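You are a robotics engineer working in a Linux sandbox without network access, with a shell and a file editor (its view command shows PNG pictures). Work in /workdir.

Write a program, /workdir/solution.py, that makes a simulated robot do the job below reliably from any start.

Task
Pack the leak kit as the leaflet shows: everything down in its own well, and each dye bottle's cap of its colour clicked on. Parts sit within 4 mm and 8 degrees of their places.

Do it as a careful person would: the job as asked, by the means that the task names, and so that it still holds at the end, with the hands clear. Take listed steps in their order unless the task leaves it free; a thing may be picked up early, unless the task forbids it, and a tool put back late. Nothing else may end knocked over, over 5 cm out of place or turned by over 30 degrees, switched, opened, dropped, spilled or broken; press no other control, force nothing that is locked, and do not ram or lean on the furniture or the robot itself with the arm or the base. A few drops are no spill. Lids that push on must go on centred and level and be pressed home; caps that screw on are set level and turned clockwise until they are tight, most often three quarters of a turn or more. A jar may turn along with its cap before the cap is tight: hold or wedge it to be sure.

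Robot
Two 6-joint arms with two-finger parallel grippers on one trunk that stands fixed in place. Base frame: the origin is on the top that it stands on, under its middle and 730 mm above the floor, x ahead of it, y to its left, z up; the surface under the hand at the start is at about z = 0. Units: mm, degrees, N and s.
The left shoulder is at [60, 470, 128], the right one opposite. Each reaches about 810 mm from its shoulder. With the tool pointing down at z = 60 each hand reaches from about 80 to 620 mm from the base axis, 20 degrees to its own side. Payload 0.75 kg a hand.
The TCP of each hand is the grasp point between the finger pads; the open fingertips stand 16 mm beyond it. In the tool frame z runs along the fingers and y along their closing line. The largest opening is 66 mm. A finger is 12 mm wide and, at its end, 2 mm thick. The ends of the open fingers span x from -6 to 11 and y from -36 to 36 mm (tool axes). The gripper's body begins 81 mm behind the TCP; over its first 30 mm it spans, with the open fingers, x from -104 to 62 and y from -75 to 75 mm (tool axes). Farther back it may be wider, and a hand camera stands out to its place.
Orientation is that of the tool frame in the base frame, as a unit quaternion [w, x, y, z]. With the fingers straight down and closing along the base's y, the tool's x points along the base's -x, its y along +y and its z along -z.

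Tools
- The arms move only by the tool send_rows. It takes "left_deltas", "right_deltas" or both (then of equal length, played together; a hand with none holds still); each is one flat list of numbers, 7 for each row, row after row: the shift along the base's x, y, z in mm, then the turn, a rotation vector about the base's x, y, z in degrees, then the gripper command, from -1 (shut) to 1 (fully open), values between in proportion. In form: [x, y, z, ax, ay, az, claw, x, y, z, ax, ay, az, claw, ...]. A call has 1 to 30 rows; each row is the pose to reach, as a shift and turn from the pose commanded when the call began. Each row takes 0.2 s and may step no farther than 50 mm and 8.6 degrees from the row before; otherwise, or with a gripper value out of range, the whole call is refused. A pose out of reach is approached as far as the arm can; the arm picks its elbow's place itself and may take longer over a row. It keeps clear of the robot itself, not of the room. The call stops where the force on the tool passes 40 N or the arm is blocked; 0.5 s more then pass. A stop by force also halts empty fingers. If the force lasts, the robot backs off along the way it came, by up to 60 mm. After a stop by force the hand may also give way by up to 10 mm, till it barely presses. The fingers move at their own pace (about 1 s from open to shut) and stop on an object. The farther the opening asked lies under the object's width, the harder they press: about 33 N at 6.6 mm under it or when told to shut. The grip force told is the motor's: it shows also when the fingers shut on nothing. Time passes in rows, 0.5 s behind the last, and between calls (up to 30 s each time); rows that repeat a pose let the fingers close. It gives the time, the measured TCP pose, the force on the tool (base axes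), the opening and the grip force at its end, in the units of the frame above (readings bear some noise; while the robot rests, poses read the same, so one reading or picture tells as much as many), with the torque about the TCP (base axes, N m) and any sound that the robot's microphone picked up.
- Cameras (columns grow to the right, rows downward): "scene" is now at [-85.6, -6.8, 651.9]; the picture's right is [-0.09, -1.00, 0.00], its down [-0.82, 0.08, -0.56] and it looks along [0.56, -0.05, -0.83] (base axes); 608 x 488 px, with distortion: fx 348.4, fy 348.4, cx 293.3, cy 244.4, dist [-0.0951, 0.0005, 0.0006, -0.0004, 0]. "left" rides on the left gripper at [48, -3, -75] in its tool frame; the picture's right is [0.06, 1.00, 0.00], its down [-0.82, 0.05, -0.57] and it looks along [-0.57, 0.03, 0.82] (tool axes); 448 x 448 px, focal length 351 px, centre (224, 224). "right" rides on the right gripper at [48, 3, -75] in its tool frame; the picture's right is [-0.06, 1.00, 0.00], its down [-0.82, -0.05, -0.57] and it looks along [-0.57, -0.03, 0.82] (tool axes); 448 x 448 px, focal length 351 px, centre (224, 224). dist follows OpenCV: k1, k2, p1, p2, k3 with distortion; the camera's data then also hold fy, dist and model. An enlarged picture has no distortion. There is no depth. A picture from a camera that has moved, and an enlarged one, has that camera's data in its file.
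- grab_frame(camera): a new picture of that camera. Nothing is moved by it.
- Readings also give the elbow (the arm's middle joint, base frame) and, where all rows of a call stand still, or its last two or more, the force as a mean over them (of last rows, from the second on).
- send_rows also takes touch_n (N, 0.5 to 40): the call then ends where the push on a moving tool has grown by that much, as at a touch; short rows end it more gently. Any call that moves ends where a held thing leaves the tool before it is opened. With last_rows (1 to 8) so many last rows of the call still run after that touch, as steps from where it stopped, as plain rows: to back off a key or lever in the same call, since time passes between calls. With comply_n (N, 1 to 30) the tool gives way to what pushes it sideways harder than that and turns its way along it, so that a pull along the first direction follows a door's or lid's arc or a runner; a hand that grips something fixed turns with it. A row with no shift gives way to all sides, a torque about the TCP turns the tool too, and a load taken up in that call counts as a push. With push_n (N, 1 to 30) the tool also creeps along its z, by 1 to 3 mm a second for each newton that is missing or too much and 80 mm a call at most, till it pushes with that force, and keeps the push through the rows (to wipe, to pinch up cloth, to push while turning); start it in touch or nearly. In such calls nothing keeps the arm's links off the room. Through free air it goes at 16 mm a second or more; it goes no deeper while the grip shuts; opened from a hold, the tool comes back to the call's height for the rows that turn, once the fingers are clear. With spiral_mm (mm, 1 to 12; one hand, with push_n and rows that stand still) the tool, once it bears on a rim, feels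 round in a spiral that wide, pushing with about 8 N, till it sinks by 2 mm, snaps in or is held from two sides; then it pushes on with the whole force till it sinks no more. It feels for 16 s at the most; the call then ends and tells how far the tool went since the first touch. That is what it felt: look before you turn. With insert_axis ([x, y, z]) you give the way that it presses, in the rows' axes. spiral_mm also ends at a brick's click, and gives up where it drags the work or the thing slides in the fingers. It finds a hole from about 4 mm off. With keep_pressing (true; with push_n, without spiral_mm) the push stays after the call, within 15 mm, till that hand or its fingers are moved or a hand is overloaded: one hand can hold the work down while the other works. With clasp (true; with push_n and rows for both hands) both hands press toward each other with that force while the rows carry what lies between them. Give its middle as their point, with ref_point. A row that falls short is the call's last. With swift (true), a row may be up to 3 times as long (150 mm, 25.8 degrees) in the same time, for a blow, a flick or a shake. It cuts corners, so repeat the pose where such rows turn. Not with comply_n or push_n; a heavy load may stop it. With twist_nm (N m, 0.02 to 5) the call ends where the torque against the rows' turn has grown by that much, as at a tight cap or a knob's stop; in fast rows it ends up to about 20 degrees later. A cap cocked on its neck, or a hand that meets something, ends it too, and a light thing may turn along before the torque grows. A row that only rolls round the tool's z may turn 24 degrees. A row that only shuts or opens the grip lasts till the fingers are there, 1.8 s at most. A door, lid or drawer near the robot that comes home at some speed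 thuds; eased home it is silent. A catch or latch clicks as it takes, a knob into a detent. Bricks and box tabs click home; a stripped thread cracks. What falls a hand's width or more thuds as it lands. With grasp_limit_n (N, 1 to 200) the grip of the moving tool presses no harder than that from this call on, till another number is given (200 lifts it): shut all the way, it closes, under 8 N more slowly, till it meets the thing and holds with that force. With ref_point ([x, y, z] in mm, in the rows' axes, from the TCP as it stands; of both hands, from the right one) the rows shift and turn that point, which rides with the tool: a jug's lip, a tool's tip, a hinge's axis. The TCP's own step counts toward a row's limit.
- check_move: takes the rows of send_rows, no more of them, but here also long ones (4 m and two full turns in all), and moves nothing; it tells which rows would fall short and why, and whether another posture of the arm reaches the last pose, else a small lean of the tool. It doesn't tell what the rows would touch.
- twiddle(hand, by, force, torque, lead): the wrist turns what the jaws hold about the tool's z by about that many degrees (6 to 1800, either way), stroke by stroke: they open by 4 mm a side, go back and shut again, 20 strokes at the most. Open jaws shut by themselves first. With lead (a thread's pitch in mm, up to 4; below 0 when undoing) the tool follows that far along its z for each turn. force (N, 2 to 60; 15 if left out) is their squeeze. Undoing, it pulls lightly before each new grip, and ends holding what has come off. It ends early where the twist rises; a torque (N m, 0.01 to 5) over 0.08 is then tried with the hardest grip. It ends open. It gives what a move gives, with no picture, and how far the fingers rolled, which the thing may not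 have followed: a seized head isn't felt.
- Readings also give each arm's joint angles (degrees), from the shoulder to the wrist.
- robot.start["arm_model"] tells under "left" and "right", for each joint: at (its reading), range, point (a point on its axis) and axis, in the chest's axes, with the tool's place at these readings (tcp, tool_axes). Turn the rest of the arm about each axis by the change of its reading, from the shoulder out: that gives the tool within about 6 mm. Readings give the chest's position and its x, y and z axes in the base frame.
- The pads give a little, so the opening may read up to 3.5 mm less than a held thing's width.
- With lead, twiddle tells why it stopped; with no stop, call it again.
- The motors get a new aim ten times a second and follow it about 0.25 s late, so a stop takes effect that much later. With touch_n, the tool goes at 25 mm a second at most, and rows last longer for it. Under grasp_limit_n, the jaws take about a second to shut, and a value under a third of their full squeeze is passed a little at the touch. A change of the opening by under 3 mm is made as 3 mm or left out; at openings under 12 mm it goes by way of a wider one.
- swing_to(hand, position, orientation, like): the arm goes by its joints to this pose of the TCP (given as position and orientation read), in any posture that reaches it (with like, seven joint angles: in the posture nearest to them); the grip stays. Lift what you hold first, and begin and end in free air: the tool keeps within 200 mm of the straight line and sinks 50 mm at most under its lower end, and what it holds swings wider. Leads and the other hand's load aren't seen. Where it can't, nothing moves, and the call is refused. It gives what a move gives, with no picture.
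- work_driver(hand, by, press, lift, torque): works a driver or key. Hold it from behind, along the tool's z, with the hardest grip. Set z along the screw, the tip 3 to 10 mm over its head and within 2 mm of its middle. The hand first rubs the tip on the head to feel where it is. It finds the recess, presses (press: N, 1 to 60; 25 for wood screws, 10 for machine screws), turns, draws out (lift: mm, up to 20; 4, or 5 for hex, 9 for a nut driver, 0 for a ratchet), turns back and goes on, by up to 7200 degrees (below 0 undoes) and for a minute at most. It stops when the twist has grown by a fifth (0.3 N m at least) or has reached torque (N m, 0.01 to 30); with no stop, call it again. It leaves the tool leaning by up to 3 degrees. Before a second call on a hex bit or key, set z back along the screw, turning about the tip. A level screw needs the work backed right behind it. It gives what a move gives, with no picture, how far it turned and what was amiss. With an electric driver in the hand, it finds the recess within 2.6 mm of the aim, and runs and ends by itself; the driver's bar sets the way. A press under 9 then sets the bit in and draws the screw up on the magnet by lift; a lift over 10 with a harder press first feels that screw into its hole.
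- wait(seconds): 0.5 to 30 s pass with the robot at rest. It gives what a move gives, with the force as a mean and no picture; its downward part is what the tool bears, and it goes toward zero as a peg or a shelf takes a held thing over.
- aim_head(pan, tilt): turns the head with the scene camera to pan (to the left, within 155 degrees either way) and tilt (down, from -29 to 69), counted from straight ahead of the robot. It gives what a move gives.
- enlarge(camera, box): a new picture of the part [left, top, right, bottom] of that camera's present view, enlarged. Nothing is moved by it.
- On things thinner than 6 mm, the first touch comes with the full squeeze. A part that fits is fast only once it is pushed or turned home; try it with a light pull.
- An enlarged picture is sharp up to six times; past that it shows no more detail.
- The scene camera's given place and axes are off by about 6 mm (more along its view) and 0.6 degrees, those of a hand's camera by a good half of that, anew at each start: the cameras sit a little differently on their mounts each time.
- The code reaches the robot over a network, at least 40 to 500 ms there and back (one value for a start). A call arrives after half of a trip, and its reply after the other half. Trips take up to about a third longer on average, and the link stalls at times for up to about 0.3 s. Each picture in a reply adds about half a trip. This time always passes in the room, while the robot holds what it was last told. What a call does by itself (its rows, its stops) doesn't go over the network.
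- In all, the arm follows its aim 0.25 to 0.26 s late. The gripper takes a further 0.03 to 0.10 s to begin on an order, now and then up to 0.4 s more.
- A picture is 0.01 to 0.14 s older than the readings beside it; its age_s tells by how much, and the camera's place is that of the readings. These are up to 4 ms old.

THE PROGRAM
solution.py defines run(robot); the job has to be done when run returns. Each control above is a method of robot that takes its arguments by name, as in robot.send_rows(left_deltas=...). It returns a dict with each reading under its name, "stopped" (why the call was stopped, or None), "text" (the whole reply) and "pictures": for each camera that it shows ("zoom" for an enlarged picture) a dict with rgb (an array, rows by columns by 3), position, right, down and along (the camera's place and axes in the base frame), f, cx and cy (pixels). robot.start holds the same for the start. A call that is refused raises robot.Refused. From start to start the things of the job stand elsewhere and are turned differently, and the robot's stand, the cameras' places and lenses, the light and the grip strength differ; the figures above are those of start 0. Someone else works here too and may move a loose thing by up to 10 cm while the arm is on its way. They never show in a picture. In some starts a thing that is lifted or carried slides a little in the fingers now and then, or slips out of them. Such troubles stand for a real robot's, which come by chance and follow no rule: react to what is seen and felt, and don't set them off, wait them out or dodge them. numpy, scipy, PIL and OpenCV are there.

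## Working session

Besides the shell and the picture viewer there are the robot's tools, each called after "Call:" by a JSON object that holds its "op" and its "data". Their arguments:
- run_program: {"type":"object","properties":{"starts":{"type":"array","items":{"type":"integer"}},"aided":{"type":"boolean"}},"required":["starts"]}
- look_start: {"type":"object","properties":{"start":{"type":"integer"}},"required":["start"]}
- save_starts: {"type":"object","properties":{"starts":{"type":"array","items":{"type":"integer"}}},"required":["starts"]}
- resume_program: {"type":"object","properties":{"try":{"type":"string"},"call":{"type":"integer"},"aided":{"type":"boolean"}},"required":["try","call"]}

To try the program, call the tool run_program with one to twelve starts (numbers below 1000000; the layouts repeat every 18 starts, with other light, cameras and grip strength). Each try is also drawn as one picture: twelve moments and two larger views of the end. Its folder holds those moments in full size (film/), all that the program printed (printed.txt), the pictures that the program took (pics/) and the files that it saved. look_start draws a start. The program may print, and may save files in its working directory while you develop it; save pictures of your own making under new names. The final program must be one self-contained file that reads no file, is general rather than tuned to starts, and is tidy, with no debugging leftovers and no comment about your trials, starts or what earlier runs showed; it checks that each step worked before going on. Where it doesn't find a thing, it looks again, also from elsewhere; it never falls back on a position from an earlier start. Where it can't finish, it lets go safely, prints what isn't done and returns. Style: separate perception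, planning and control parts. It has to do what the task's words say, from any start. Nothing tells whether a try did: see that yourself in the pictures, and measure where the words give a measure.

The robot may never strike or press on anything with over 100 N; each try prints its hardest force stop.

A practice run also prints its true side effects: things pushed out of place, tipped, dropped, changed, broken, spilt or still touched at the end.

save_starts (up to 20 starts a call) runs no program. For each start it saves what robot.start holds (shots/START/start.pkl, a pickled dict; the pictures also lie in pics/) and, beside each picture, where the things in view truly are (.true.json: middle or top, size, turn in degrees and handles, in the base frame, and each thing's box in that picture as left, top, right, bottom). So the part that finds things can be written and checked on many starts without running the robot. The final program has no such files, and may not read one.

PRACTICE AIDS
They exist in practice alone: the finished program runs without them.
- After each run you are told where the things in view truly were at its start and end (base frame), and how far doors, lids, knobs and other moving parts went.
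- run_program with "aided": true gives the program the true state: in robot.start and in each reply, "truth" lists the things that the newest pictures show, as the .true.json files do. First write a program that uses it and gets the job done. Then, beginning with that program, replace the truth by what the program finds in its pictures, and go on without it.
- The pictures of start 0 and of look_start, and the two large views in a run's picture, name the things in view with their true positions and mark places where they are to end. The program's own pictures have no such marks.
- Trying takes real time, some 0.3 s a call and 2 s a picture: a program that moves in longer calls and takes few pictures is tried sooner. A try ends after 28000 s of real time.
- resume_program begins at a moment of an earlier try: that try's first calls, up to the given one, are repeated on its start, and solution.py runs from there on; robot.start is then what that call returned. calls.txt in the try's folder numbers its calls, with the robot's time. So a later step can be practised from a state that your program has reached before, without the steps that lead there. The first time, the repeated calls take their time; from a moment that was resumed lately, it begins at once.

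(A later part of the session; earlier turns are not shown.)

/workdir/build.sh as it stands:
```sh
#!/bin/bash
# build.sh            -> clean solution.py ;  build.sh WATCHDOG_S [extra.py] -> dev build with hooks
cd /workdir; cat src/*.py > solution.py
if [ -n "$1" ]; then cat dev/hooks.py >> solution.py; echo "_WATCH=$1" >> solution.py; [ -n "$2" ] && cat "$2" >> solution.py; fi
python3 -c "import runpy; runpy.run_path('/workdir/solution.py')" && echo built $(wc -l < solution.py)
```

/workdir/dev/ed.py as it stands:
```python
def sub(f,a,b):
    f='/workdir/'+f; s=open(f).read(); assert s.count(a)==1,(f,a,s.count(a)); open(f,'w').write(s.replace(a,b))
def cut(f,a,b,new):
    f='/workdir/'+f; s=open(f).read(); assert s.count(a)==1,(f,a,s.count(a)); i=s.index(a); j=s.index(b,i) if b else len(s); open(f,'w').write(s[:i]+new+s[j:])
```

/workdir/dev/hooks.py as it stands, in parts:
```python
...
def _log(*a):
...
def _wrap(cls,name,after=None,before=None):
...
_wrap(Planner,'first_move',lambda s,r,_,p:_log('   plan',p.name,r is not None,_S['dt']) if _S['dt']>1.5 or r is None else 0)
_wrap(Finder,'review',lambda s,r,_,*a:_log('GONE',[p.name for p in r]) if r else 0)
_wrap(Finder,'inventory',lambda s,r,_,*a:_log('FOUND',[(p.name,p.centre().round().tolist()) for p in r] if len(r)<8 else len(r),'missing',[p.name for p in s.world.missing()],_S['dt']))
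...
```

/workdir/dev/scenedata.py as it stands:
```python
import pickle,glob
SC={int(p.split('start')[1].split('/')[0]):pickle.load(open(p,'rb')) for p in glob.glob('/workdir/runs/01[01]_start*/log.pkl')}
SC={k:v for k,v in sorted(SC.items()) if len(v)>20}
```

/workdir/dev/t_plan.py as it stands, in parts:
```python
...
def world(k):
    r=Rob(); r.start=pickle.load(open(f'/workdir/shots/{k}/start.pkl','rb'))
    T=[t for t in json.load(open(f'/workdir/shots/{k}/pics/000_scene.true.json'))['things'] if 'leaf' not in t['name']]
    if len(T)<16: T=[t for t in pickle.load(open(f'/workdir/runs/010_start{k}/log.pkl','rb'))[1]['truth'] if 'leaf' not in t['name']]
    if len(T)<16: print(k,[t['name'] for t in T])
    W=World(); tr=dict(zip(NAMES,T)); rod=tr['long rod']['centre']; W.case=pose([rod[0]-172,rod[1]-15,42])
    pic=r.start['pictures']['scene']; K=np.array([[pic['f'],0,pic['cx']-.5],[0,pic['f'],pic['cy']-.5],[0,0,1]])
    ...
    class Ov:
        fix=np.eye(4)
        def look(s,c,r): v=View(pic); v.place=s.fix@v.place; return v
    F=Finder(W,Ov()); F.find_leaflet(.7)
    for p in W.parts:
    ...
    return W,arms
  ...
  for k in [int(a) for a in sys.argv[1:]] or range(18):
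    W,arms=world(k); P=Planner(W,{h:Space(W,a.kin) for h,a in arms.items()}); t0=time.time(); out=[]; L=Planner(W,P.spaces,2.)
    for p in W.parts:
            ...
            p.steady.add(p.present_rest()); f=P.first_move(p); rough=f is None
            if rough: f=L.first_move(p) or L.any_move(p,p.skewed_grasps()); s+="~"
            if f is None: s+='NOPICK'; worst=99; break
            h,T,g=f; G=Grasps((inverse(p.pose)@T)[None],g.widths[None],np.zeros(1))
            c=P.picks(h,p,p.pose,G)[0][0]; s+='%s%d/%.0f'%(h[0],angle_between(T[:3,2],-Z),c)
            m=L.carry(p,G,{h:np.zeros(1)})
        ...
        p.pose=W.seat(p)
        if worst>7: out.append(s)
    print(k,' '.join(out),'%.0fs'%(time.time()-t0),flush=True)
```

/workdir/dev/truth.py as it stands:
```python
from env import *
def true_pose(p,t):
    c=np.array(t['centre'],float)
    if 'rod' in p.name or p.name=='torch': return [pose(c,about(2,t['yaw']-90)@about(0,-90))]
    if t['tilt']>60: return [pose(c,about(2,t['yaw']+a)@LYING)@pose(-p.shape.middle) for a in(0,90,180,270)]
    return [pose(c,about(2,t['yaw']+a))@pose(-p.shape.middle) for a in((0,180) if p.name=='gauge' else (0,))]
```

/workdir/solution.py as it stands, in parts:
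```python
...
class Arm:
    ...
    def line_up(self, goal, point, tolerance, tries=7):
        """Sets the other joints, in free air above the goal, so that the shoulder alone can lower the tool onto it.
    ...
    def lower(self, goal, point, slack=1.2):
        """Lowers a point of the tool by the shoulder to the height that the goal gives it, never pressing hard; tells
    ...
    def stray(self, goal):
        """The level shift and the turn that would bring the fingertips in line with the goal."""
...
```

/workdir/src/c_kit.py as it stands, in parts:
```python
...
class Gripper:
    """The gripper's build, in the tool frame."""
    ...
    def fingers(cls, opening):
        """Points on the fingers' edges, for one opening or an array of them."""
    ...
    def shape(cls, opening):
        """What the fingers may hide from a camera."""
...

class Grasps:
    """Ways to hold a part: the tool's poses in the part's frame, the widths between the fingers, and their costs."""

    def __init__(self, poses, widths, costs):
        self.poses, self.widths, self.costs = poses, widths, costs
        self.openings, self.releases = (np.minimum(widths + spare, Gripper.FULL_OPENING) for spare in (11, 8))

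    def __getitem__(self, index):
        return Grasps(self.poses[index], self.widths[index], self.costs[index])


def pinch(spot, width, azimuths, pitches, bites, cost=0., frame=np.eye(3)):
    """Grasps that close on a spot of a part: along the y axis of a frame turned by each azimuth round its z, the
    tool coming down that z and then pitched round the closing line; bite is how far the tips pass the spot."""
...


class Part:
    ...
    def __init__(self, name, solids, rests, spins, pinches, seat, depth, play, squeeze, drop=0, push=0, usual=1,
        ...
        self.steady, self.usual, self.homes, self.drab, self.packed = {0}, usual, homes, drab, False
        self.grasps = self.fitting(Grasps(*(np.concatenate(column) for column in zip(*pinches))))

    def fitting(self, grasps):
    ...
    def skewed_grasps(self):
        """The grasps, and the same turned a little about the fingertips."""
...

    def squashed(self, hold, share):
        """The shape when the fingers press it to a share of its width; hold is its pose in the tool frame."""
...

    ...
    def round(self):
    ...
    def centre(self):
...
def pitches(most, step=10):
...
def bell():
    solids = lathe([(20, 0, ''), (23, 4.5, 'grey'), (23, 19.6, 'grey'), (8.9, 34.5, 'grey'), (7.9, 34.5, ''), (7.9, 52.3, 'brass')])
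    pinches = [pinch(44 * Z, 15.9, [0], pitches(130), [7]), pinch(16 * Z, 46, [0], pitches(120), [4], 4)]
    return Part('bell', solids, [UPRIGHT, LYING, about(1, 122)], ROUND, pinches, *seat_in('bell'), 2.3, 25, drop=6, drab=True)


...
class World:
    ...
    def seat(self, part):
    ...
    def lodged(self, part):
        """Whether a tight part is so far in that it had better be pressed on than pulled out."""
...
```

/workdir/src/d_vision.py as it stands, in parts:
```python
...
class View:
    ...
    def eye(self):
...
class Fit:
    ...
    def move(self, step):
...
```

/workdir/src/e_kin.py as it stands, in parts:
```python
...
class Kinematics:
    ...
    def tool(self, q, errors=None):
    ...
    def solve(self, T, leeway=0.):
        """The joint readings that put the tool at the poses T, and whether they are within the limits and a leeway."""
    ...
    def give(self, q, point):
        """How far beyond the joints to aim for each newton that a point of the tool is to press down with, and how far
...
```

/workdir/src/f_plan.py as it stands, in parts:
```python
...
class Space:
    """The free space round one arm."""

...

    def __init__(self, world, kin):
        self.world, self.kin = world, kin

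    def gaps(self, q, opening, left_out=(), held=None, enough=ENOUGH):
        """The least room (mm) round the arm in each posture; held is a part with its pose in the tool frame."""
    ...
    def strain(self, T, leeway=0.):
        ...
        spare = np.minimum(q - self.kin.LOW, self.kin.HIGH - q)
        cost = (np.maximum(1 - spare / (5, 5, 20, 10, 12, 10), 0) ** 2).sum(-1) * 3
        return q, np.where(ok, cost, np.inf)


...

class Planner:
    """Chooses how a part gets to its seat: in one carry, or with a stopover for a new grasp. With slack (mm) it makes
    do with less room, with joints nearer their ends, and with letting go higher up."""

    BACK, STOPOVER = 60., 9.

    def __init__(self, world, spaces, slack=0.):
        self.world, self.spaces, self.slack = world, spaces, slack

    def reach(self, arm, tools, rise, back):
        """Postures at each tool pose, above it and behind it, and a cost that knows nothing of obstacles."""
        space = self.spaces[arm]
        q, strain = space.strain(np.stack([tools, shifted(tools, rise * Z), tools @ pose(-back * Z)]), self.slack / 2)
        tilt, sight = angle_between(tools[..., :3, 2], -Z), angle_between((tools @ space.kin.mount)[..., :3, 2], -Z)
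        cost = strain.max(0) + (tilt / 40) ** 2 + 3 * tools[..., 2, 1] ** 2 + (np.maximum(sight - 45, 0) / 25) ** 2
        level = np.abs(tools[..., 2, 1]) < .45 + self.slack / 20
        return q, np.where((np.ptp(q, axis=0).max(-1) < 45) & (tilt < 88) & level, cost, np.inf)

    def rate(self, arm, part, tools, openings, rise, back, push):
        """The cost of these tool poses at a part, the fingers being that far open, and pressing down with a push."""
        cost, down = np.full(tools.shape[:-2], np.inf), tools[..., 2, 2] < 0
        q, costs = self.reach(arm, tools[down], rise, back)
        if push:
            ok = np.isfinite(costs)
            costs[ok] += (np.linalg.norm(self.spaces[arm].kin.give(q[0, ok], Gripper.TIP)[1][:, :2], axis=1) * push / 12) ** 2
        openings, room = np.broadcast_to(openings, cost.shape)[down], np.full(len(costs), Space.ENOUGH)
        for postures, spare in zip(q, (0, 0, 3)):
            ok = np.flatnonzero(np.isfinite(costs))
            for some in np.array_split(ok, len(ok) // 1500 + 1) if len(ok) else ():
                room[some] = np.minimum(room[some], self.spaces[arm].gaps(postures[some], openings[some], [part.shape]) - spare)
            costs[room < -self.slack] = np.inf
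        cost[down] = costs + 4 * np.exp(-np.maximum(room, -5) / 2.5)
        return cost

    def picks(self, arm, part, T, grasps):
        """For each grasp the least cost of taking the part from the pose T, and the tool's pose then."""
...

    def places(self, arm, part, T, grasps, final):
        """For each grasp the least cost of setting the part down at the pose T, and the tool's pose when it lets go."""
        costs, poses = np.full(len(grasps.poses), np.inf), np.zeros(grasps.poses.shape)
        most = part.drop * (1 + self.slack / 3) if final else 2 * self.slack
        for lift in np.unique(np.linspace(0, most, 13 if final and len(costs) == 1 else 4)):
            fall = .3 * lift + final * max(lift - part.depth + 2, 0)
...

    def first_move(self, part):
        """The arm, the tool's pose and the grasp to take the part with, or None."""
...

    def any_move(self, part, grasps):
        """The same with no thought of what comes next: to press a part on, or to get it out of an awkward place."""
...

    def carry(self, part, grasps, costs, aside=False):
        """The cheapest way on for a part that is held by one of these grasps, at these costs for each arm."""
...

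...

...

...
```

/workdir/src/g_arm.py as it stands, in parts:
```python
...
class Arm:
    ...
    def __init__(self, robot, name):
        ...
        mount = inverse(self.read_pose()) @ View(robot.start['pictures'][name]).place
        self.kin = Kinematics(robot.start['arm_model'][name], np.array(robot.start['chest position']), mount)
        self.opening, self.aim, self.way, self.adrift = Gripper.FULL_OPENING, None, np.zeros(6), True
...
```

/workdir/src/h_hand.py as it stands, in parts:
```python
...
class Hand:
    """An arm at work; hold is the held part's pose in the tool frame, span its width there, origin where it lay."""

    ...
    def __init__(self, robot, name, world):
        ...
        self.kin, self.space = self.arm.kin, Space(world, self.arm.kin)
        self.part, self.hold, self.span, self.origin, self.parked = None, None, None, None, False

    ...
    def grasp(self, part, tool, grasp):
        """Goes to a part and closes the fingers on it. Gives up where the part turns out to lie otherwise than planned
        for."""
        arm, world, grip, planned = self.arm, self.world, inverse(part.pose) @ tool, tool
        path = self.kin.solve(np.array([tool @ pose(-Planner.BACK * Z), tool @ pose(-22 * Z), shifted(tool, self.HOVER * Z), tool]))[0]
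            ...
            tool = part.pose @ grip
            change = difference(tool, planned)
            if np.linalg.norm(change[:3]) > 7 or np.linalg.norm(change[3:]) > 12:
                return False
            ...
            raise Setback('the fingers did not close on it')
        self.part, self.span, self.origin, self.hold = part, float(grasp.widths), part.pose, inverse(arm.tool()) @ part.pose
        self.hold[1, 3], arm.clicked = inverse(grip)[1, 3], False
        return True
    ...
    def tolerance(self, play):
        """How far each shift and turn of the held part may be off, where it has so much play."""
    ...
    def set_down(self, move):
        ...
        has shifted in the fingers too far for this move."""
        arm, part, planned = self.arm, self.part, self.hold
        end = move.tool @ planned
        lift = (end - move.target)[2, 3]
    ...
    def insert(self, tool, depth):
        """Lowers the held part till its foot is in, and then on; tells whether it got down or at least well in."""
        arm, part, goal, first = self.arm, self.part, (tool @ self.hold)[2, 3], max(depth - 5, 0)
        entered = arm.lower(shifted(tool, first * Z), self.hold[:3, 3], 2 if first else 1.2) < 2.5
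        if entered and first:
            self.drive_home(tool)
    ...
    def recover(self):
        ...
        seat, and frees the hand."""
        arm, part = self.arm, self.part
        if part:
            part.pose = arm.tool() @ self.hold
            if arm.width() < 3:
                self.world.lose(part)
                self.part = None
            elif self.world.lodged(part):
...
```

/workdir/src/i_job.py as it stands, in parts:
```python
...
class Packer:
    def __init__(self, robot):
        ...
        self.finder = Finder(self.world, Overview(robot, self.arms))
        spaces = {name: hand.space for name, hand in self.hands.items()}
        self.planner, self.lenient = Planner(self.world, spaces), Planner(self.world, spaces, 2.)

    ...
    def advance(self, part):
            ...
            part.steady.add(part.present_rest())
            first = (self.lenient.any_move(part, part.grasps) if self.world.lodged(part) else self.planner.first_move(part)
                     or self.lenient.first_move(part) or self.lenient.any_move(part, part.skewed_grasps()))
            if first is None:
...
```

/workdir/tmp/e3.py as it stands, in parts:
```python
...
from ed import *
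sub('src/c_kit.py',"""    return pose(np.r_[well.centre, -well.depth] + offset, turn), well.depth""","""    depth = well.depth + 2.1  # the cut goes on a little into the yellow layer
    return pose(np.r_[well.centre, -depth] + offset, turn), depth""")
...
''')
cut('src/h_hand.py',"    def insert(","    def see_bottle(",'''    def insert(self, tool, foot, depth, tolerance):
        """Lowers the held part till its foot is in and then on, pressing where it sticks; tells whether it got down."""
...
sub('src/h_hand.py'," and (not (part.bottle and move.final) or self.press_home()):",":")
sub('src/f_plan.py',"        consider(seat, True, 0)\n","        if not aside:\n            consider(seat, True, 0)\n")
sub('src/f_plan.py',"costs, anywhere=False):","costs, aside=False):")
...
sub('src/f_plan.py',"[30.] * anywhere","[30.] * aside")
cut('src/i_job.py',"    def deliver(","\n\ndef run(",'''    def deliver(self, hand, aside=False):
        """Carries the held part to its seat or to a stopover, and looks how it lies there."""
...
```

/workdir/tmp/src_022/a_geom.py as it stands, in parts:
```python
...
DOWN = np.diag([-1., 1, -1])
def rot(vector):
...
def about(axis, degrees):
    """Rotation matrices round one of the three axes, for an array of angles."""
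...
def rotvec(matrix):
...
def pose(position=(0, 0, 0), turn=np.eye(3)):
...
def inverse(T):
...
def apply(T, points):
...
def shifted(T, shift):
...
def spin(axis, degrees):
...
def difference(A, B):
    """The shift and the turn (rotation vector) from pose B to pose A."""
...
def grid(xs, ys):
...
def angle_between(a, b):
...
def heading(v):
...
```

View /workdir/tmp/m.png

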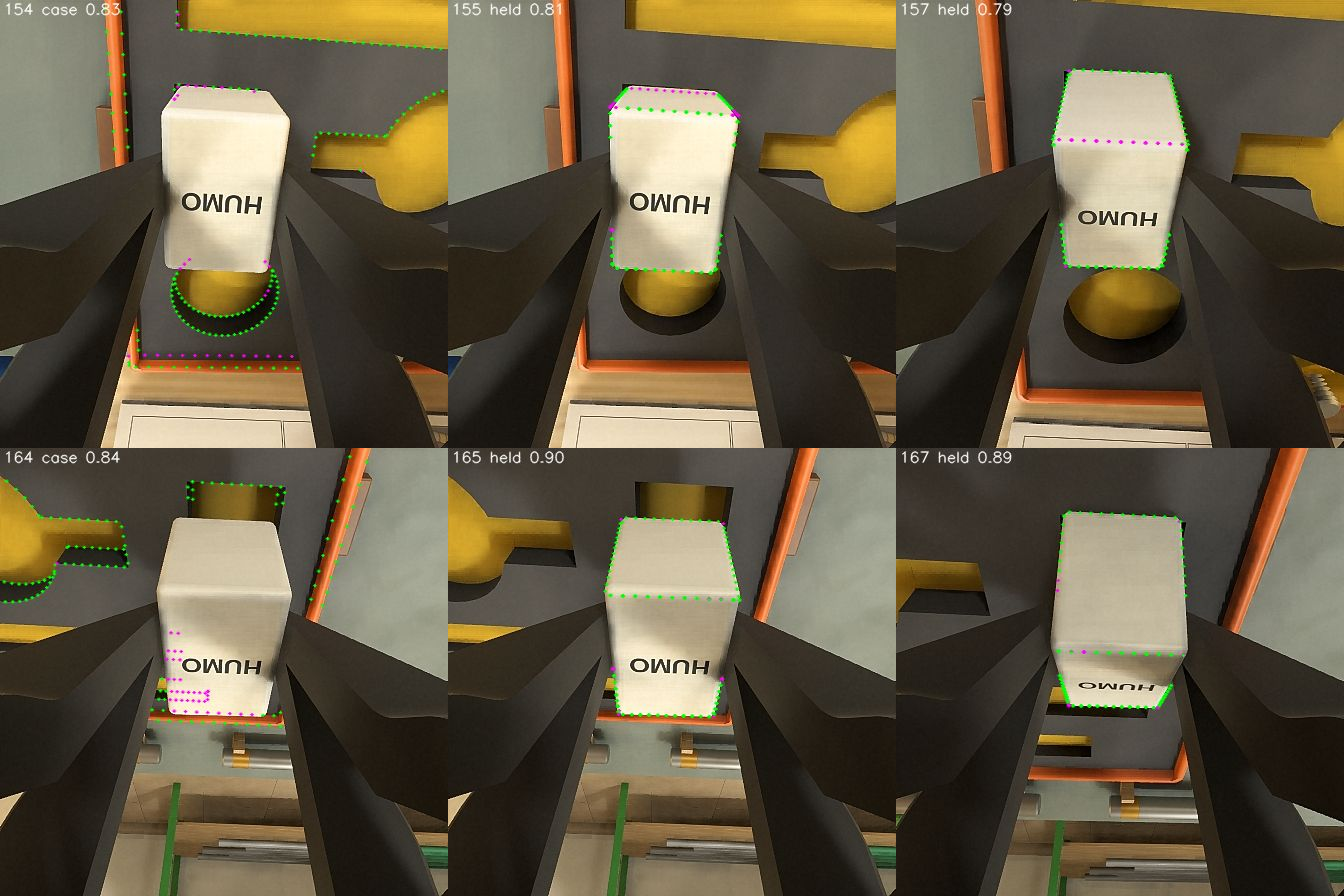

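```bash
cd /workdir/dev; sed -i 's/F=Finder(W,Ov()); F.find_leaflet(.7)/F=Finder(W,Ov()); F.find_leaflet(.3)/' t_plan.py; timeout 300 python3 v.py
```

```text
3 blue cap case [483.  80.] leaf [207.  73.] 2.0 local [128. -81. -20.] axis [-0.97 -0.22  0.  ] x [-0. -0. -1.]
9 red cap case [433. -70.] leaf [ 192. -118.] -2.0 local [131.  16. -20.] axis [-0.73  0.68  0.  ] x [-0.  0. -1.]
16 green cap case [483. -70.] leaf [250. -32.] 1.0 local [139.  33. -20.] axis [ 0.17 -0.98  0.  ] x [ 0. -0. -1.]
3 gauge case [483.  80.] leaf [207.  73.] 2.0 local [ 102.15 -307.17  -17.  ] axis [0. 0. 1.] x [ 1.   -0.07  0.  ]
7 green bottle case [433.  80.] leaf [179.  88.] -1.0 local [ 32.   306.     6.15] axis [0. 0. 1.] x [0.93 0.36 0.  ]
16 red cap case [483. -70.] leaf [250. -32.] 1.0 local [-37. 391. -20.] axis [ 0.98 -0.17  0.  ] x [ 0. -0. -1.]
```

View /workdir/tmp/m.png

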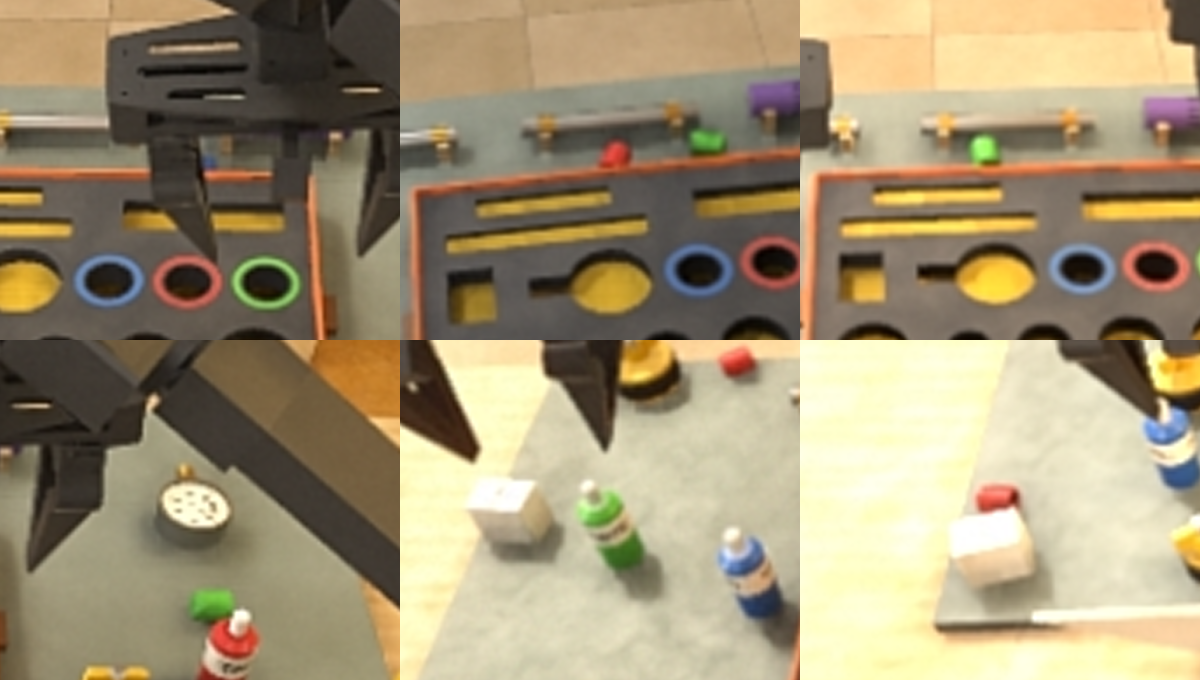

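```bash
cd /workdir/dev; cat > v.py <<'EOF'
from t_plan import *
R=np.random.default_rng(0)
for k,name in((3,'blue cap'),(9,'red cap'),(16,'green cap'),(0,'blue cap'),(12,'blue cap')):
    W,arms=world(k); p=[p for p in W.parts if p.name==name][0]
    for o in W.parts:
        if not o.bottle: o.pose=W.seat(o)
    c=p.centre(); print(k,name,c-W.case[:3,3],'axis',heading(p.pose[:3,2]).round())
    for h,a in arms.items():
        S=Space(W,a.kin); S.FINGER_MARGINS=S.FINGER_MARGINS*0
        lo=np.array([-80,20,-180,-6,1]); hi=np.array([80,75,180,6,5]); x=R.uniform(lo,hi,(30000,5))
        for it in range(4):
            T=pose(c,about(2,x[:,0])@about(1,-x[:,1])@about(2,x[:,2])@DOWN)@pose(np.c_[x[:,3],0*x[:,3],x[:,4]]-Gripper.TIP)
            q,ok=a.kin.solve(T,1); ok&=np.abs(T[:,2,1])<.55
            y=np.abs(T[:,:3,1]@p.pose[:3,2]); w=24*y+19.4*np.sqrt(1-y*y)+5
            g=np.full(len(x),-99.); 
            if not ok.any(): break
            g[ok]=S.gaps(q[ok],w[ok],[p.shape]); b=np.argsort(-g)[:30]; best=(g[b[0]],x[b[0]],q[b[0]],np.degrees(np.arcsin(y[b[0]])),T[b[0],2,1])
            x=np.clip(np.repeat(x[b],200,0)+R.normal(size=(6000,5))*(hi-lo)*.03/(it+1),lo,hi)
        if ok.any(): print('  ',h,'gap %.1f'%best[0],'lean-heading,tilt,roll,dx,bite',best[1].round(),'q',best[2].round(),'skew %.0f level %.2f'%best[3:])
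print(arms['left'].kin.upper,arms['left'].kin.fore,arms['left'].kin.hand,arms['left'].kin.crook,arms['left'].robot.start['arm_model']['left']['range'])
EOF
timeout 500 python3 v.py
```

```text
3 blue cap [128. -81. -20.] axis -167.0
   left gap 1.7 lean-heading,tilt,roll,dx,bite [-69.  46.  31.  -6.   1.] q [ 33.  69.  21.  31.  55. -14.] skew 53 level -0.37
   right gap 1.4 lean-heading,tilt,roll,dx,bite [ 66.  47. 146.   6.   1.] q [ 34.  62.  36.  33.  45. 165.] skew 26 level -0.41
9 red cap [131.  16. -20.] axis 137.0
   left gap 2.9 lean-heading,tilt,roll,dx,bite [-52.  39.  33.  -6.   1.] q [44. 67. 23.  6. 51. 23.] skew 16 level -0.34
   right gap 0.1 lean-heading,tilt,roll,dx,bite [ 79.  46. -37.  -5.   1.] q [ 29.  50.  60.  49.  47. -40.] skew 64 level 0.43
16 green cap [139.  33. -20.] axis -80.0
   left gap -4.6 lean-heading,tilt,roll,dx,bite [-40.  47.  37.  -1.   1.] q [42. 69. 22. -3. 41. 42.] skew 56 level -0.45
   right gap 5.7 lean-heading,tilt,roll,dx,bite [ 39.  35. -19.  -6.   1.] q [37. 62. 30.  1. 52. 16.] skew 73 level 0.18
0 blue cap [207. -28. -20.] axis -179.0
   right gap 9.3 lean-heading,tilt,roll,dx,bite [  18.   30. -180.    6.    1.] q [  35.   60.   33.  -10.   59. -159.] skew 17 level 0.00
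12 blue cap [ 211. -126.  -20.] axis -78.0
   right gap 9.0 lean-heading,tilt,roll,dx,bite [80. 49. -0. -6.  2.] q [ 22.  67.  27.  46.  64. -71.] skew 22 level 0.00
305.8881004550519 299.9660314102249 199.70721068604414 11.22723752246171 [[-175.0, 175.0], [-104.0, 70.0], [0.0, 0.0], [2.0, 178.0], [-175.0, 175.0], [-105.0, 126.0], [-175.0, 175.0]]
```

```bash
cd /workdir; cat > dev/e1.py <<'EOF'
from ed import *
f='src/c_kit.py'
cut(f,"class Grasps:","def pinch(",'''class Grasps:
    """Ways to hold a part: the tool's poses in the part's frame, the widths between the fingers, their costs, and how
    the part turns in the tool frame as the pads close."""

    def __init__(self, poses, widths, costs, skews=np.eye(4)):
        self.poses, self.widths, self.costs, self.skews = poses, widths, costs, np.broadcast_to(skews, poses.shape)
        self.openings, self.releases = (np.minimum(widths + spare, Gripper.FULL_OPENING) for spare in (11, 8))

    def __getitem__(self, index):
        return Grasps(self.poses[index], self.widths[index], self.costs[index], self.skews[index])


''')
cut(f,"        self.grasps = self.fitting(","    def squashed(",'''        grasps = Grasps(*(np.concatenate(column) for column in zip(*pinches)))
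        self.grasps = grasps[self.fits(grasps)]

    def distance(self, points):
        return self.shape.distance(points.reshape(-1, 3), 1).reshape(points.shape[:-1])

    def fits(self, grasps):
        """Whether the fingers, closed to these grasps, touch the part with nothing but their pads."""
        return self.distance(apply(grasps.poses, Gripper.fingers(grasps.widths + 1))).min(1) > 0

    def varied_grasps(self, which, changes):
        """Some of the grasps, each changed by five numbers: a turn round the part's axis, a shift along the tool's x
        and z, and a skew round these two."""
        grasps, (turn, x, z, roll, yaw), tip = self.grasps[which], changes.T, Gripper.TIP - 4 * Z
        skews = pose(tip, rot(np.c_[roll, 0 * x, yaw])) @ pose(-tip)
        poses = spin(2, turn if self.round else 180 * np.round(turn / 180) * (len(self.spins) - 1)) @ grasps.poses
        skew = np.hypot(roll, yaw)
        widths = (grasps.widths + 11 * np.sin(np.radians(skew))) / np.cos(np.radians(skew))
        return Grasps(poses @ pose(np.c_[x, 0 * x, z]) @ skews, widths, (skew / 14) ** 2, skews), grasps.widths

    def cover(self, grasps, widths):
        """How far inside their edges the pads bear on the part, once they have closed to its widths."""
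        x, z = grid(np.arange(-2, 9, 1.5), np.arange(14.5, 5, -1.5)).reshape(-1, 2).T
        pads = np.c_[x, 0 * x, z] + np.multiply.outer(np.outer((1, -1), widths / 2 - 1), Y)[:, :, None]
        bearing = (self.distance(apply(grasps.poses @ inverse(grasps.skews), pads)) < -.88).all(0)
        return (bearing * np.minimum(Gripper.TIP[2] - z, 6.3 - np.abs(x - Gripper.TIP[0]))).max(1)

''')
sub(f,"15.9, [0], pitches(130), [7])","15.8, [0], pitches(130), [7])")
s=open('/workdir/'+f).read().replace('drop=6','drop=10').replace('drop=9','drop=15'); open('/workdir/'+f,'w').write(s)
f='src/f_plan.py'
sub(f,'''    """The free space round one arm."""''','''    """The free space round one arm, and the tool's poses at which it has had setbacks."""''')
sub(f,"        self.world, self.kin = world, kin\n","        self.world, self.kin, self.shunned = world, kin, []\n")
sub(f,''' ** 2).sum(-1) * 3
        return q,''',''' ** 2).sum(-1) * 3 + 2 * (spare.min(-1) < 0)
        for other in self.shunned:
            cost += 5 * (np.abs(T - other) < (.25, .25, .25, 12)).all((-1, -2))
        return q,''')
cut(f,"class Planner:","    def picks(",'''class Planner:
    """Chooses how a part gets to its seat: in one carry, or with a stopover for a new grasp."""

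    BACK, STOPOVER, LEAST_ROOM = 60., 9., -2.

    def __init__(self, world, spaces):
        self.world, self.spaces = world, spaces

    def reach(self, arm, tools, rise, back):
        """Postures at each tool pose, above it and behind it, and a cost that knows nothing of obstacles."""
        space, slant = self.spaces[arm], np.abs(tools[..., 2, 1])
        q, strain = space.strain(np.stack([tools, shifted(tools, rise * Z), tools @ pose(-back * Z)]), 1)
        tilt, sight = angle_between(tools[..., :3, 2], -Z), angle_between((tools @ space.kin.mount)[..., :3, 2], -Z)
        cost = strain.max(0) + (tilt / 40) ** 2 + 3 * slant ** 2 + 2 * (slant > .45) + (np.maximum(sight - 45, 0) / 25) ** 2
        return q, np.where((np.ptp(q, axis=0).max(-1) < 45) & (tilt < 88) & (slant < .55), cost, np.inf)

    def rate(self, arm, part, tools, openings, rise, back, push=0., least=LEAST_ROOM):
        """The cost of these tool poses at a part, the fingers being that far open, and pressing down with a push."""
        space, cost, down = self.spaces[arm], np.full(tools.shape[:-2], np.inf), tools[..., 2, 2] < 0
        q, costs = self.reach(arm, tools[down], rise, back)
        if push:
            ok = np.isfinite(costs)
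            costs[ok] += (np.linalg.norm(space.kin.give(q[0, ok], Gripper.TIP)[1][:, :2], axis=1) * push / 12) ** 2
        openings, room = np.broadcast_to(openings, cost.shape)[down], np.full(len(costs), Space.ENOUGH)
        for postures, spare in zip(q, (0, 0, 3)):
            ok = np.flatnonzero(np.isfinite(costs))
            for some in np.array_split(ok, len(ok) // 1500 + 1) if len(ok) else ():
                room[some] = np.minimum(room[some], space.gaps(postures[some], openings[some], [part.shape]) - spare)
            costs[room < least] = np.inf
        cost[down] = costs + 4 * np.exp(-np.maximum(room, least) / 2.5) + 2 * (room < 0)
        return cost

''')
sub(f,"        most = part.drop * (1 + self.slack / 3) if final else 2 * self.slack\n        for lift in np.unique(np.linspace(0, most, 13 if final and len(costs) == 1 else 4)):",
"        for lift in np.unique(np.linspace(0, part.drop if final else 4, 13 if final and len(costs) == 1 else 4)):")
cut(f,"    def any_move(self, part, grasps):","    def carry(",'''    def pressing_move(self, part):
        """The same for a part that is only to be pressed on."""
        taken = {arm: self.picks(arm, part, part.pose, part.grasps) for arm in self.spaces}
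        arm = min(taken, key=lambda arm: (taken[arm][0] + part.grasps.costs).min())
        k = (taken[arm][0] + part.grasps.costs).argmin()
        return (arm, taken[arm][1][k], part.grasps[k]) if np.isfinite(taken[arm][0][k]) else None

    def makeshift_move(self, part):
        """The same with no thought of what comes next, to get a part out of an awkward place: a search among grasps
        that are skewed and off their usual spot."""
        random, limits, found = np.random.default_rng(0), np.array([180, 12, 6, 22, 26]), []
        for arm in self.spaces:
            which, changes = random.integers(len(part.grasps.poses), size=60000), random.uniform(-limits, limits, (60000, 5))
            for scatter in (1, .6, .4, .2, 0):
                grasps, widths = part.varied_grasps(which, changes)
                tools = part.pose @ grasps.poses
                cost = self.rate(arm, part, tools, grasps.openings, 10, self.BACK, least=-15 if scatter else -3) + grasps.costs
                ok = np.flatnonzero(np.isfinite(cost))
                if len(ok):
                    cover = part.cover(grasps[ok], widths[ok]) * part.fits(grasps[ok]) * (grasps.widths[ok] < Gripper.FULL_OPENING - 5)
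                    cost[ok] += np.where(cover > 2, 14 * np.exp(-cover / 1.8), np.inf)
                best = np.repeat(np.argsort(cost)[:40], 40)
                which, changes = which[best], np.clip(changes[best] + scatter * random.normal(size=(1600, 5)) * (8, 2, 1, 4, 4), -limits, limits)
            found.append((cost[best[0]], arm, tools[best[0]], grasps[best[0]]))
        cost, *move = min(found, key=lambda entry: entry[0])
        return move if np.isfinite(cost) else None

''')
f='src/i_job.py'
sub(f,'''        spaces = {name: hand.space for name, hand in self.hands.items()}
        self.planner, self.lenient = Planner(self.world, spaces), Planner(self.world, spaces, 2.)''','''        self.planner = Planner(self.world, {name: hand.space for name, hand in self.hands.items()})''')
sub(f,'''            first = (self.lenient.any_move(part, part.grasps) if self.world.lodged(part) else self.planner.first_move(part)
                     or self.lenient.first_move(part) or self.lenient.any_move(part, part.skewed_grasps()))''',
'''            usual = self.planner.pressing_move if self.world.lodged(part) else self.planner.first_move
            first = usual(part) or self.planner.makeshift_move(part)''')
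s=open('/workdir/'+f).read().replace('self.lenient','self.planner'); open('/workdir/'+f,'w').write(s)
f='src/h_hand.py'
sub(f,'''its width there, origin where it lay."""''','''its width there, origin where it lay, and
    goal the tool's pose that it last set out for."""''')
sub(f,"self.origin, self.parked = None, None, None, None, False","self.origin, self.goal, self.parked = None, None, None, None, None, False")
sub(f,"arm, world, grip, planned = self.arm, self.world, inverse(part.pose) @ tool, tool","arm, world, grip, self.goal = self.arm, self.world, inverse(part.pose) @ tool, tool")
sub(f,"change = difference(tool, planned)\n            if np","change = difference(tool, self.goal)\n            if np")
sub(f,'''        self.part, self.span, self.origin, self.hold = part, float(grasp.widths), part.pose, inverse(arm.tool()) @ part.pose
        self.hold[1, 3], arm.clicked = inverse(grip)[1, 3], False''','''        self.part, self.origin, self.hold = part, part.pose, grasp.skews @ inverse(arm.tool()) @ part.pose
        self.span, self.hold[1, 3], arm.clicked = float(grasp.widths), (grasp.skews @ inverse(grip))[1, 3], False''')
sub(f,"        arm, part, planned = self.arm, self.part, self.hold\n        end = move.tool @ planned","        arm, part, end, self.goal = self.arm, self.part, move.tool @ self.hold, move.tool")
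sub(f,'''        arm, part = self.arm, self.part
        if part:
            part.pose''','''        arm, part = self.arm, self.part
        if self.goal is not None:
            self.space.shunned.append(self.goal)
            self.goal = None
        if part:
            part.pose''')
f='dev/t_plan.py'
sub(f,"; L=Planner(W,P.spaces,2.)","; L=P")
sub(f,'f=L.first_move(p) or L.any_move(p,p.skewed_grasps()); s+="~"','f=L.makeshift_move(p); s+="~"')
sub(f,"G=Grasps((inverse(p.pose)@T)[None],g.widths[None],np.zeros(1))\n            c=P.picks(h,p,p.pose,G)[0][0];","G=Grasps((inverse(p.pose)@T@inverse(g.skews))[None],g.widths[None],np.zeros(1))\n            c=P.rate(h,p,T[None],g.openings,10,60,least=-9)[0];")
sub(f,"if worst>7","if worst>13 or '~' in s or n>1")
sub('dev/hooks.py',"_wrap(Finder,'review'","_wrap(Planner,'makeshift_move',lambda s,r,_,p:_log('MAKESHIFT',p.name,r and (r[0],rotvec(r[2].skews),s.spaces[r[0]].gaps(s.spaces[r[0]].kin.solve(r[1])[0][None],r[2].openings,[p.shape])),_S['dt']))\n_wrap(Finder,'review'")
EOF
cd dev && python3 e1.py && cd .. && ./build.sh 3300; cd dev; (timeout 560 python3 t_plan.py 0 1 2 3 4 5 6 7 8 > ../tmp/p1.txt 2>&1 &  timeout 560 python3 t_plan.py 9 10 11 12 13 14 15 16 17 > ../tmp/p2.txt 2>&1; wait); cat ../tmp/p1.txt ../tmp/p2.txt
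```

```text
built 2427
0  7s
1 bluec:r0/1-0M>r30/3-60/4 redc:l10/1-10M>l40/4-50/5 10s
2 redc:l0/1-0M>l50/3-40/4 greenc:r10/1-10M>r30/3-60/4 10s
3 narrowest:r30/1-30F>l10/1-10/2 gauge:r40/2-40/14 bluec:~r43/14-60/5 9s
4 widest:l60/6-60/14 gauge:r20/0-20M>r20/0-20/4 short:l42/5-42/14 redc:l45/5-0M>l20/1-70/18 greenc:r45/6-0M>r30/3-60/4 13s
5 long:~r41/11-31/13 bluec:r0/1-0M>r30/3-60/3 redc:l10/1-10M>l50/3-40/6 11s
6 bluec:r20/1-20M>r30/3-60/4 greenc:r0/1-0M>r30/3-60/4 12s
7 widest:l20/0-20F>r20/1-20/4 redc:l10/1-10M>l50/3-40/4 6s
8 bluec:r0/1-0M>r50/3-40/4 greenc:r0/1-0M>r30/3-60/4 10s
9 gauge:r0/0-0M>r40/1-40/4 blue b:l0/1-0M>l50/3-40/3 redc:~r45/11-11M>r50/3-40/4 greenc:r24/10-20M>r30/3-60/4 20s
10 narrow:l10/1-10M>l20/0-20/4 6s
11 greenc:r10/1-80/14 6s
12 gauge:r10/0-10M>r30/1-30/4 bluec:r30/9-0M>r30/3-60/4 9s
13 widest:l30/1-30F>r20/0-20/4 long:r41/9-41/26 short:l42/5-42/14 bluec:r10/1-10M>r50/3-40/4 redc:l10/1-10M>l30/3-60/6 13s
14 widest:l50/2-50/14 redc:l10/1-10M>l40/4-50/5 9s
15 redc:l30/2-0M>l30/3-60/4 5s
16 widest:l20/1-20F>r20/0-20/4 short:l42/5-42/14 redc:l20/1-70/18 greenc:~r36/4-2M>r30/3-60/4 8s
17 gauge:r30/1-30F>l20/1-20/4 bluec:r10/1-10M>r30/3-60/4 greenc:r30/3-0M>r30/3-60/3 12s
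```

```bash
cd /workdir/dev; sed -i 's/60., 9., -2./60., 7., -2./' ../src/f_plan.py; cat > v.py <<'EOF'
from t_plan import *
for k in (13,5,4,0,3):
  W,arms=world(k); P=Planner(W,{h:Space(W,a.kin) for h,a in arms.items()}); print(k,W.case[:2,3])
  for p in W.parts:
    if 'rod' in p.name:
        for h in arms:
            c,T=P.places(h,p,W.seat(p),p.grasps,True); c+=p.grasps.costs; j=c.argmin(); pk,Tp=P.picks(h,p,p.pose,p.grasps); i=(c+pk).argmin()
            def d(j): return '%.0f lift %.0f tilt %.0f lvl %.2f off %.0f room %.1f'%(c[j],(T[j]@inverse(p.grasps.poses[j]))[2,3]-W.seat(p)[2,3],angle_between(T[j,:3,2],-Z),T[j,2,1],(p.grasps.poses[j]@pose(Gripper.TIP))[2,3],P.spaces[h].gaps(arms[h].kin.solve(T[j])[0][None],p.grasps.releases[j],[p.shape])[0]) if np.isfinite(c[j]) else 'inf'
            print('  ',p.name,h,'best',d(j),'| direct pick %.0f'%pk[i],d(i) if np.isfinite(pk[i]) else '')
    p.pose=W.seat(p)
EOF
timeout 500 python3 v.py
```

```text
13 [483. -70.]
   long rod left best 12 lift 10 tilt 40 lvl -0.00 off -3 room 1.7 | direct pick inf 
   long rod right best 17 lift 10 tilt 50 lvl -0.00 off 3 room 0.0 | direct pick 9 31 lift 15 tilt 41 lvl -0.50 off -24 room -0.9
   short rod left best 14 lift 10 tilt 50 lvl -0.00 off -3 room 0.3 | direct pick 5 19 lift 15 tilt 42 lvl -0.26 off 6 room 3.5
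   short rod right best 17 lift 10 tilt 50 lvl -0.00 off 3 room 0.3 | direct pick inf 
5 [483. -20.]
   long rod left best 11 lift 10 tilt 30 lvl -0.00 off -2 room 2.0 | direct pick inf 
   long rod right best 18 lift 10 tilt 50 lvl -0.00 off 3 room 0.0 | direct pick inf 
   short rod left best 12 lift 10 tilt 40 lvl -0.00 off -3 room 1.0 | direct pick 3 15 lift 10 tilt 30 lvl 0.00 off 7 room 1.8
   short rod right best 20 lift 15 tilt 42 lvl 0.26 off -6 room 3.5 | direct pick inf 
4 [483. -70.]
   long rod left best 12 lift 10 tilt 40 lvl -0.00 off -3 room 1.7 | direct pick inf 
   long rod right best 12 lift 10 tilt 40 lvl 0.00 off 3 room 1.4 | direct pick 7 16 lift 10 tilt 30 lvl 0.00 off -24 room 0.8
   short rod left best 14 lift 10 tilt 50 lvl -0.00 off -3 room 0.3 | direct pick 5 19 lift 15 tilt 42 lvl -0.26 off 6 room 3.5
   short rod right best 16 lift 10 tilt 40 lvl 0.00 off -15 room 1.0 | direct pick inf 
0 [433. -70.]
   long rod left best 11 lift 10 tilt 20 lvl -0.00 off -1 room 2.6 | direct pick 11 17 lift 10 tilt 30 lvl -0.00 off 24 room 0.0
   long rod right best 11 lift 10 tilt 20 lvl 0.00 off 1 room 2.6 | direct pick 2 11 lift 10 tilt 30 lvl 0.00 off 2 room 2.0
   short rod left best 11 lift 10 tilt 30 lvl -0.00 off -2 room 2.0 | direct pick 2 11 lift 10 tilt 30 lvl -0.00 off -2 room 2.0
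   short rod right best 11 lift 10 tilt 30 lvl 0.00 off 2 room 2.0 | direct pick inf 
3 [483.  80.]
   long rod left best 10 lift 10 tilt 10 lvl -0.00 off -1 room 3.4 | direct pick 6 10 lift 10 tilt 20 lvl -0.00 off -1 room 2.6
   long rod right best 34 lift 15 tilt 56 lvl -0.50 off -21 room -1.4 | direct pick inf 
   short rod left best 10 lift 10 tilt 20 lvl -0.00 off -1 room 2.6 | direct pick 1 11 lift 10 tilt 10 lvl -0.00 off -1 room 3.4
   short rod right best inf | direct pick inf 
```

```bash
cd /workdir; for s in 0 10 2 7 13 4; do awk '/SET (long rod|short rod|torch)/{p=1} p&&/SET|line|lower|PACKED|LEFT|SETBACK/{print} /PACKED|LEFT|SETBACK/{p=0}' runs/022_start$s/log.txt | sed 's/ q \[.*//; s/  */ /g; s/^ //; s/\[ /[/g; s/TRUE.*//' | cut -d' ' -f3- | awk '/^line/{l=$0;next} /^lower/{sub(/.*->/,"",l); printf "%s | %s | ", l,$0; next} /^SET/{printf "%s %s %s %s %s: ",$2,$7,$8,$9,$10;next} {print}' | cut -c1-190; done
```

```text
long tilt 30 lift 15.0:  [-0.3 -0. 0.9 -0.1 0.1] h5 5 | lower [-0.6 -0.8 -3. -1.2 0.3 0. ] 2 | PACKED long rod [-1.3 -0.1 -1.2 0.2 -0. 0.1] 
short tilt 30 lift 10.0:  [-0.1 0.5 -0.2 -0.5 0. ] h8 0 | lower [-0.5 0.2 -0.7 0.4 0.6 -0.1] 1 | PACKED short rod [0.8 0.3 -1.1 0.3 -0. -0.1] 
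torch 0 lift 15.0 :  [-0.2 -0.4 0.3 -0.4 0.1] h5 3 | lower [0.9 1.1 -0.1 -0.1 0.2 -0.1] 2 | PACKED torch [-1.5 1.5 1.4 -0. 0. 0. ] 
long tilt 30 lift 15.0:  [0. 0.1 -0.2 -0.7 0.1] h17 6 | lower [0.6 -0.1 1.1 0.3 0.2 -0.1] 1 | PACKED long rod [1.3 -0.2 -0.3 -0.2 0. -1.5] 
short tilt 29 lift 10.0:  [0.3 -0.3 -0.4 -0.7 0.1] h10 0 | lower [-0.4 0.3 -0.1 0.4 0.6 -0.1] 2 | PACKED short rod [-0.8 0.5 -1.5 0.4 -0. -0.2] 
torch 0 lift 10.0 :  [0.4 -0.3 0.5 -1.3 0. ] h16 7 | lower [-0.1 -0.3 0.8 -0.6 1.1 -0. ] 2 | PACKED torch [-1.6 -0.6 1.4 -0.2 0. 0.1] 
long tilt 40 lift 15.0:  [-0.2 0.1 0.2 -0.7 0.1] h12 2 | lower [-0.2 -1.1 0.5 -0.5 0.7 -0.1] 2 | PACKED long rod [-1. -1. 0.6 0.3 0. -0.2] 
short tilt 20 lift 10.0:  [-0. -0.4 0. -0.7 0.3] h10 0 | lower [-1. 1.9 -0.8 0.5 1. -0.4] 1 | PACKED short rod [1.1 0.8 -1.5 -0.1 -0. 0. ] 
torch 1 lift 10.0 :  [0.2 0.1 1.2 -0.9 -0.1] h14 1 | lower [1. 0. 0.4 -1.1 0.4 0.1] 3 | PACKED torch [1.2 -1. 1.2 -0.2 -0. -0.1] 
long tilt 21 lift 10.0:  [0.2 -0.3 0.4 -0.4 -0.2] h4 0 | lower [-1. 0.9 -1.9 -0.1 0.7 -0. ] 1 | LEFT long rod [-1.6 0.9 4.7 3.8 0. 0.3] 
long tilt 0 lift 10.0:  [-0. -0.4 0.1 -0.9 0.1] h10 0 | lower [0.3 -0.3 1.2 -0.5 0.8 -0.1] 1 | LEFT long rod None 
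short tilt 1 lift 10.0:  [0.5 -0.1 1.1 -0.9 -0. ] h11 0 | lower [0.2 0.3 0.6 -0.8 0.9 -0. ] 1 | PACKED short rod [-1.5 1.6 -0.7 -0.7 -0. 0. ] 
torch 29 lift 10.0 :  [0.2 0.1 0.6 -0.5 -0.1] h7 0 | lower [-1.7 -1.1 -0.1 -0.8 0.8 0. ] 1 | PACKED torch [1. -1.4 2. 1.8 0. -0.1] 
long cost 26.01 tilt 30:  [-0.9 -0.2 -0.2 -0.6 -0.1] h5 0 | lower [0.1 -0.2 0.1 0.1 0.8 0. ] 1 | LEFT long rod [-81.4 -466.1 -23.1 -0.8 -0. -0.3] 
long tilt 39 lift 15.0:  [0. -0.1 0.1 0.1 0.2] h20 5 | lower [-1.4 -1.8 -1.8 -0.6 -0.1 0.2] 1 | PACKED long rod [-1.6 -0.6 0. -0.1 -0. -1.3] 
short tilt 33 lift 15.0:  [-0.1 -0.2 -1. -0.5 0.3] h8 0 | lower [-0.4 -0.1 -2.3 1. 0.7 -0.4] 3 | PACKED short rod [1.5 -0.4 -1.4 0.2 0. -0.1] 
torch 11 lift 15.0 :  [-0.1 0.1 -0.6 -0.6 -0.1] h7 0 | lower [-0.1 0.2 -3.1 0.5 0.7 0.2] 2 | PACKED torch [-0.3 0.2 0.9 -0.4 -0. 0.2] 
long tilt 33 lift 15.0:  [-0.3 -0.1 1.3 -0.5 -0.1] h7 0 | lower [0.3 0.9 -0.7 -1. 0.5 0. ] 1 | PACKED long rod [0.5 0.1 -1.1 -0.4 -0. -0.4] 
short tilt 35 lift 15.0:  [0.2 -0.3 0.2 -1.1 -0.1] h21 4 | lower [0.1 -0.3 -4.4 -0. 1.3 0. ] 2 | PACKED short rod [2.5 0.7 -0.6 -0.2 -0. -0. ] 
torch 10 lift 10.0 :  [0.1 -0.3 0.6 -0.7 0. ] h8 0 | lower [-1.6 0. -0.8 -0.7 1.3 -0. ] 1 | PACKED torch [0.9 -0.9 1.1 -0.4 -0. 0.1] 
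```

```bash
cd /workdir; cat > dev/e1.py <<'EOF'
from ed import *
f='src/h_hand.py'
sub(f,'''        arm, part, goal, first = self.arm, self.part, (tool @ self.hold)[2, 3], max(depth - 5, 0)
        entered = arm.lower(shifted(tool, first * Z), self.hold[:3, 3], 2 if first else 1.2) < 2.5
''','''        arm, part, foot, goal, first = self.arm, self.part, self.hold[:3, 3], (tool @ self.hold)[2, 3], max(depth - 5, 0)
        for last in (False, False, True):
            entered = arm.lower(shifted(tool, first * Z), foot, 2 if first else 1.2) < 2.5
            if first or last or np.linalg.norm(arm.stray(tool)[:2]) < .8 * part.play:
                break
            arm.line_up(tool, foot, self.tolerance(part.play))
''')
EOF
cd dev && python3 e1.py && cd .. && ./build.sh 4000; cp solution.py tmp/sol_023.py
```

```text
built 2431
```

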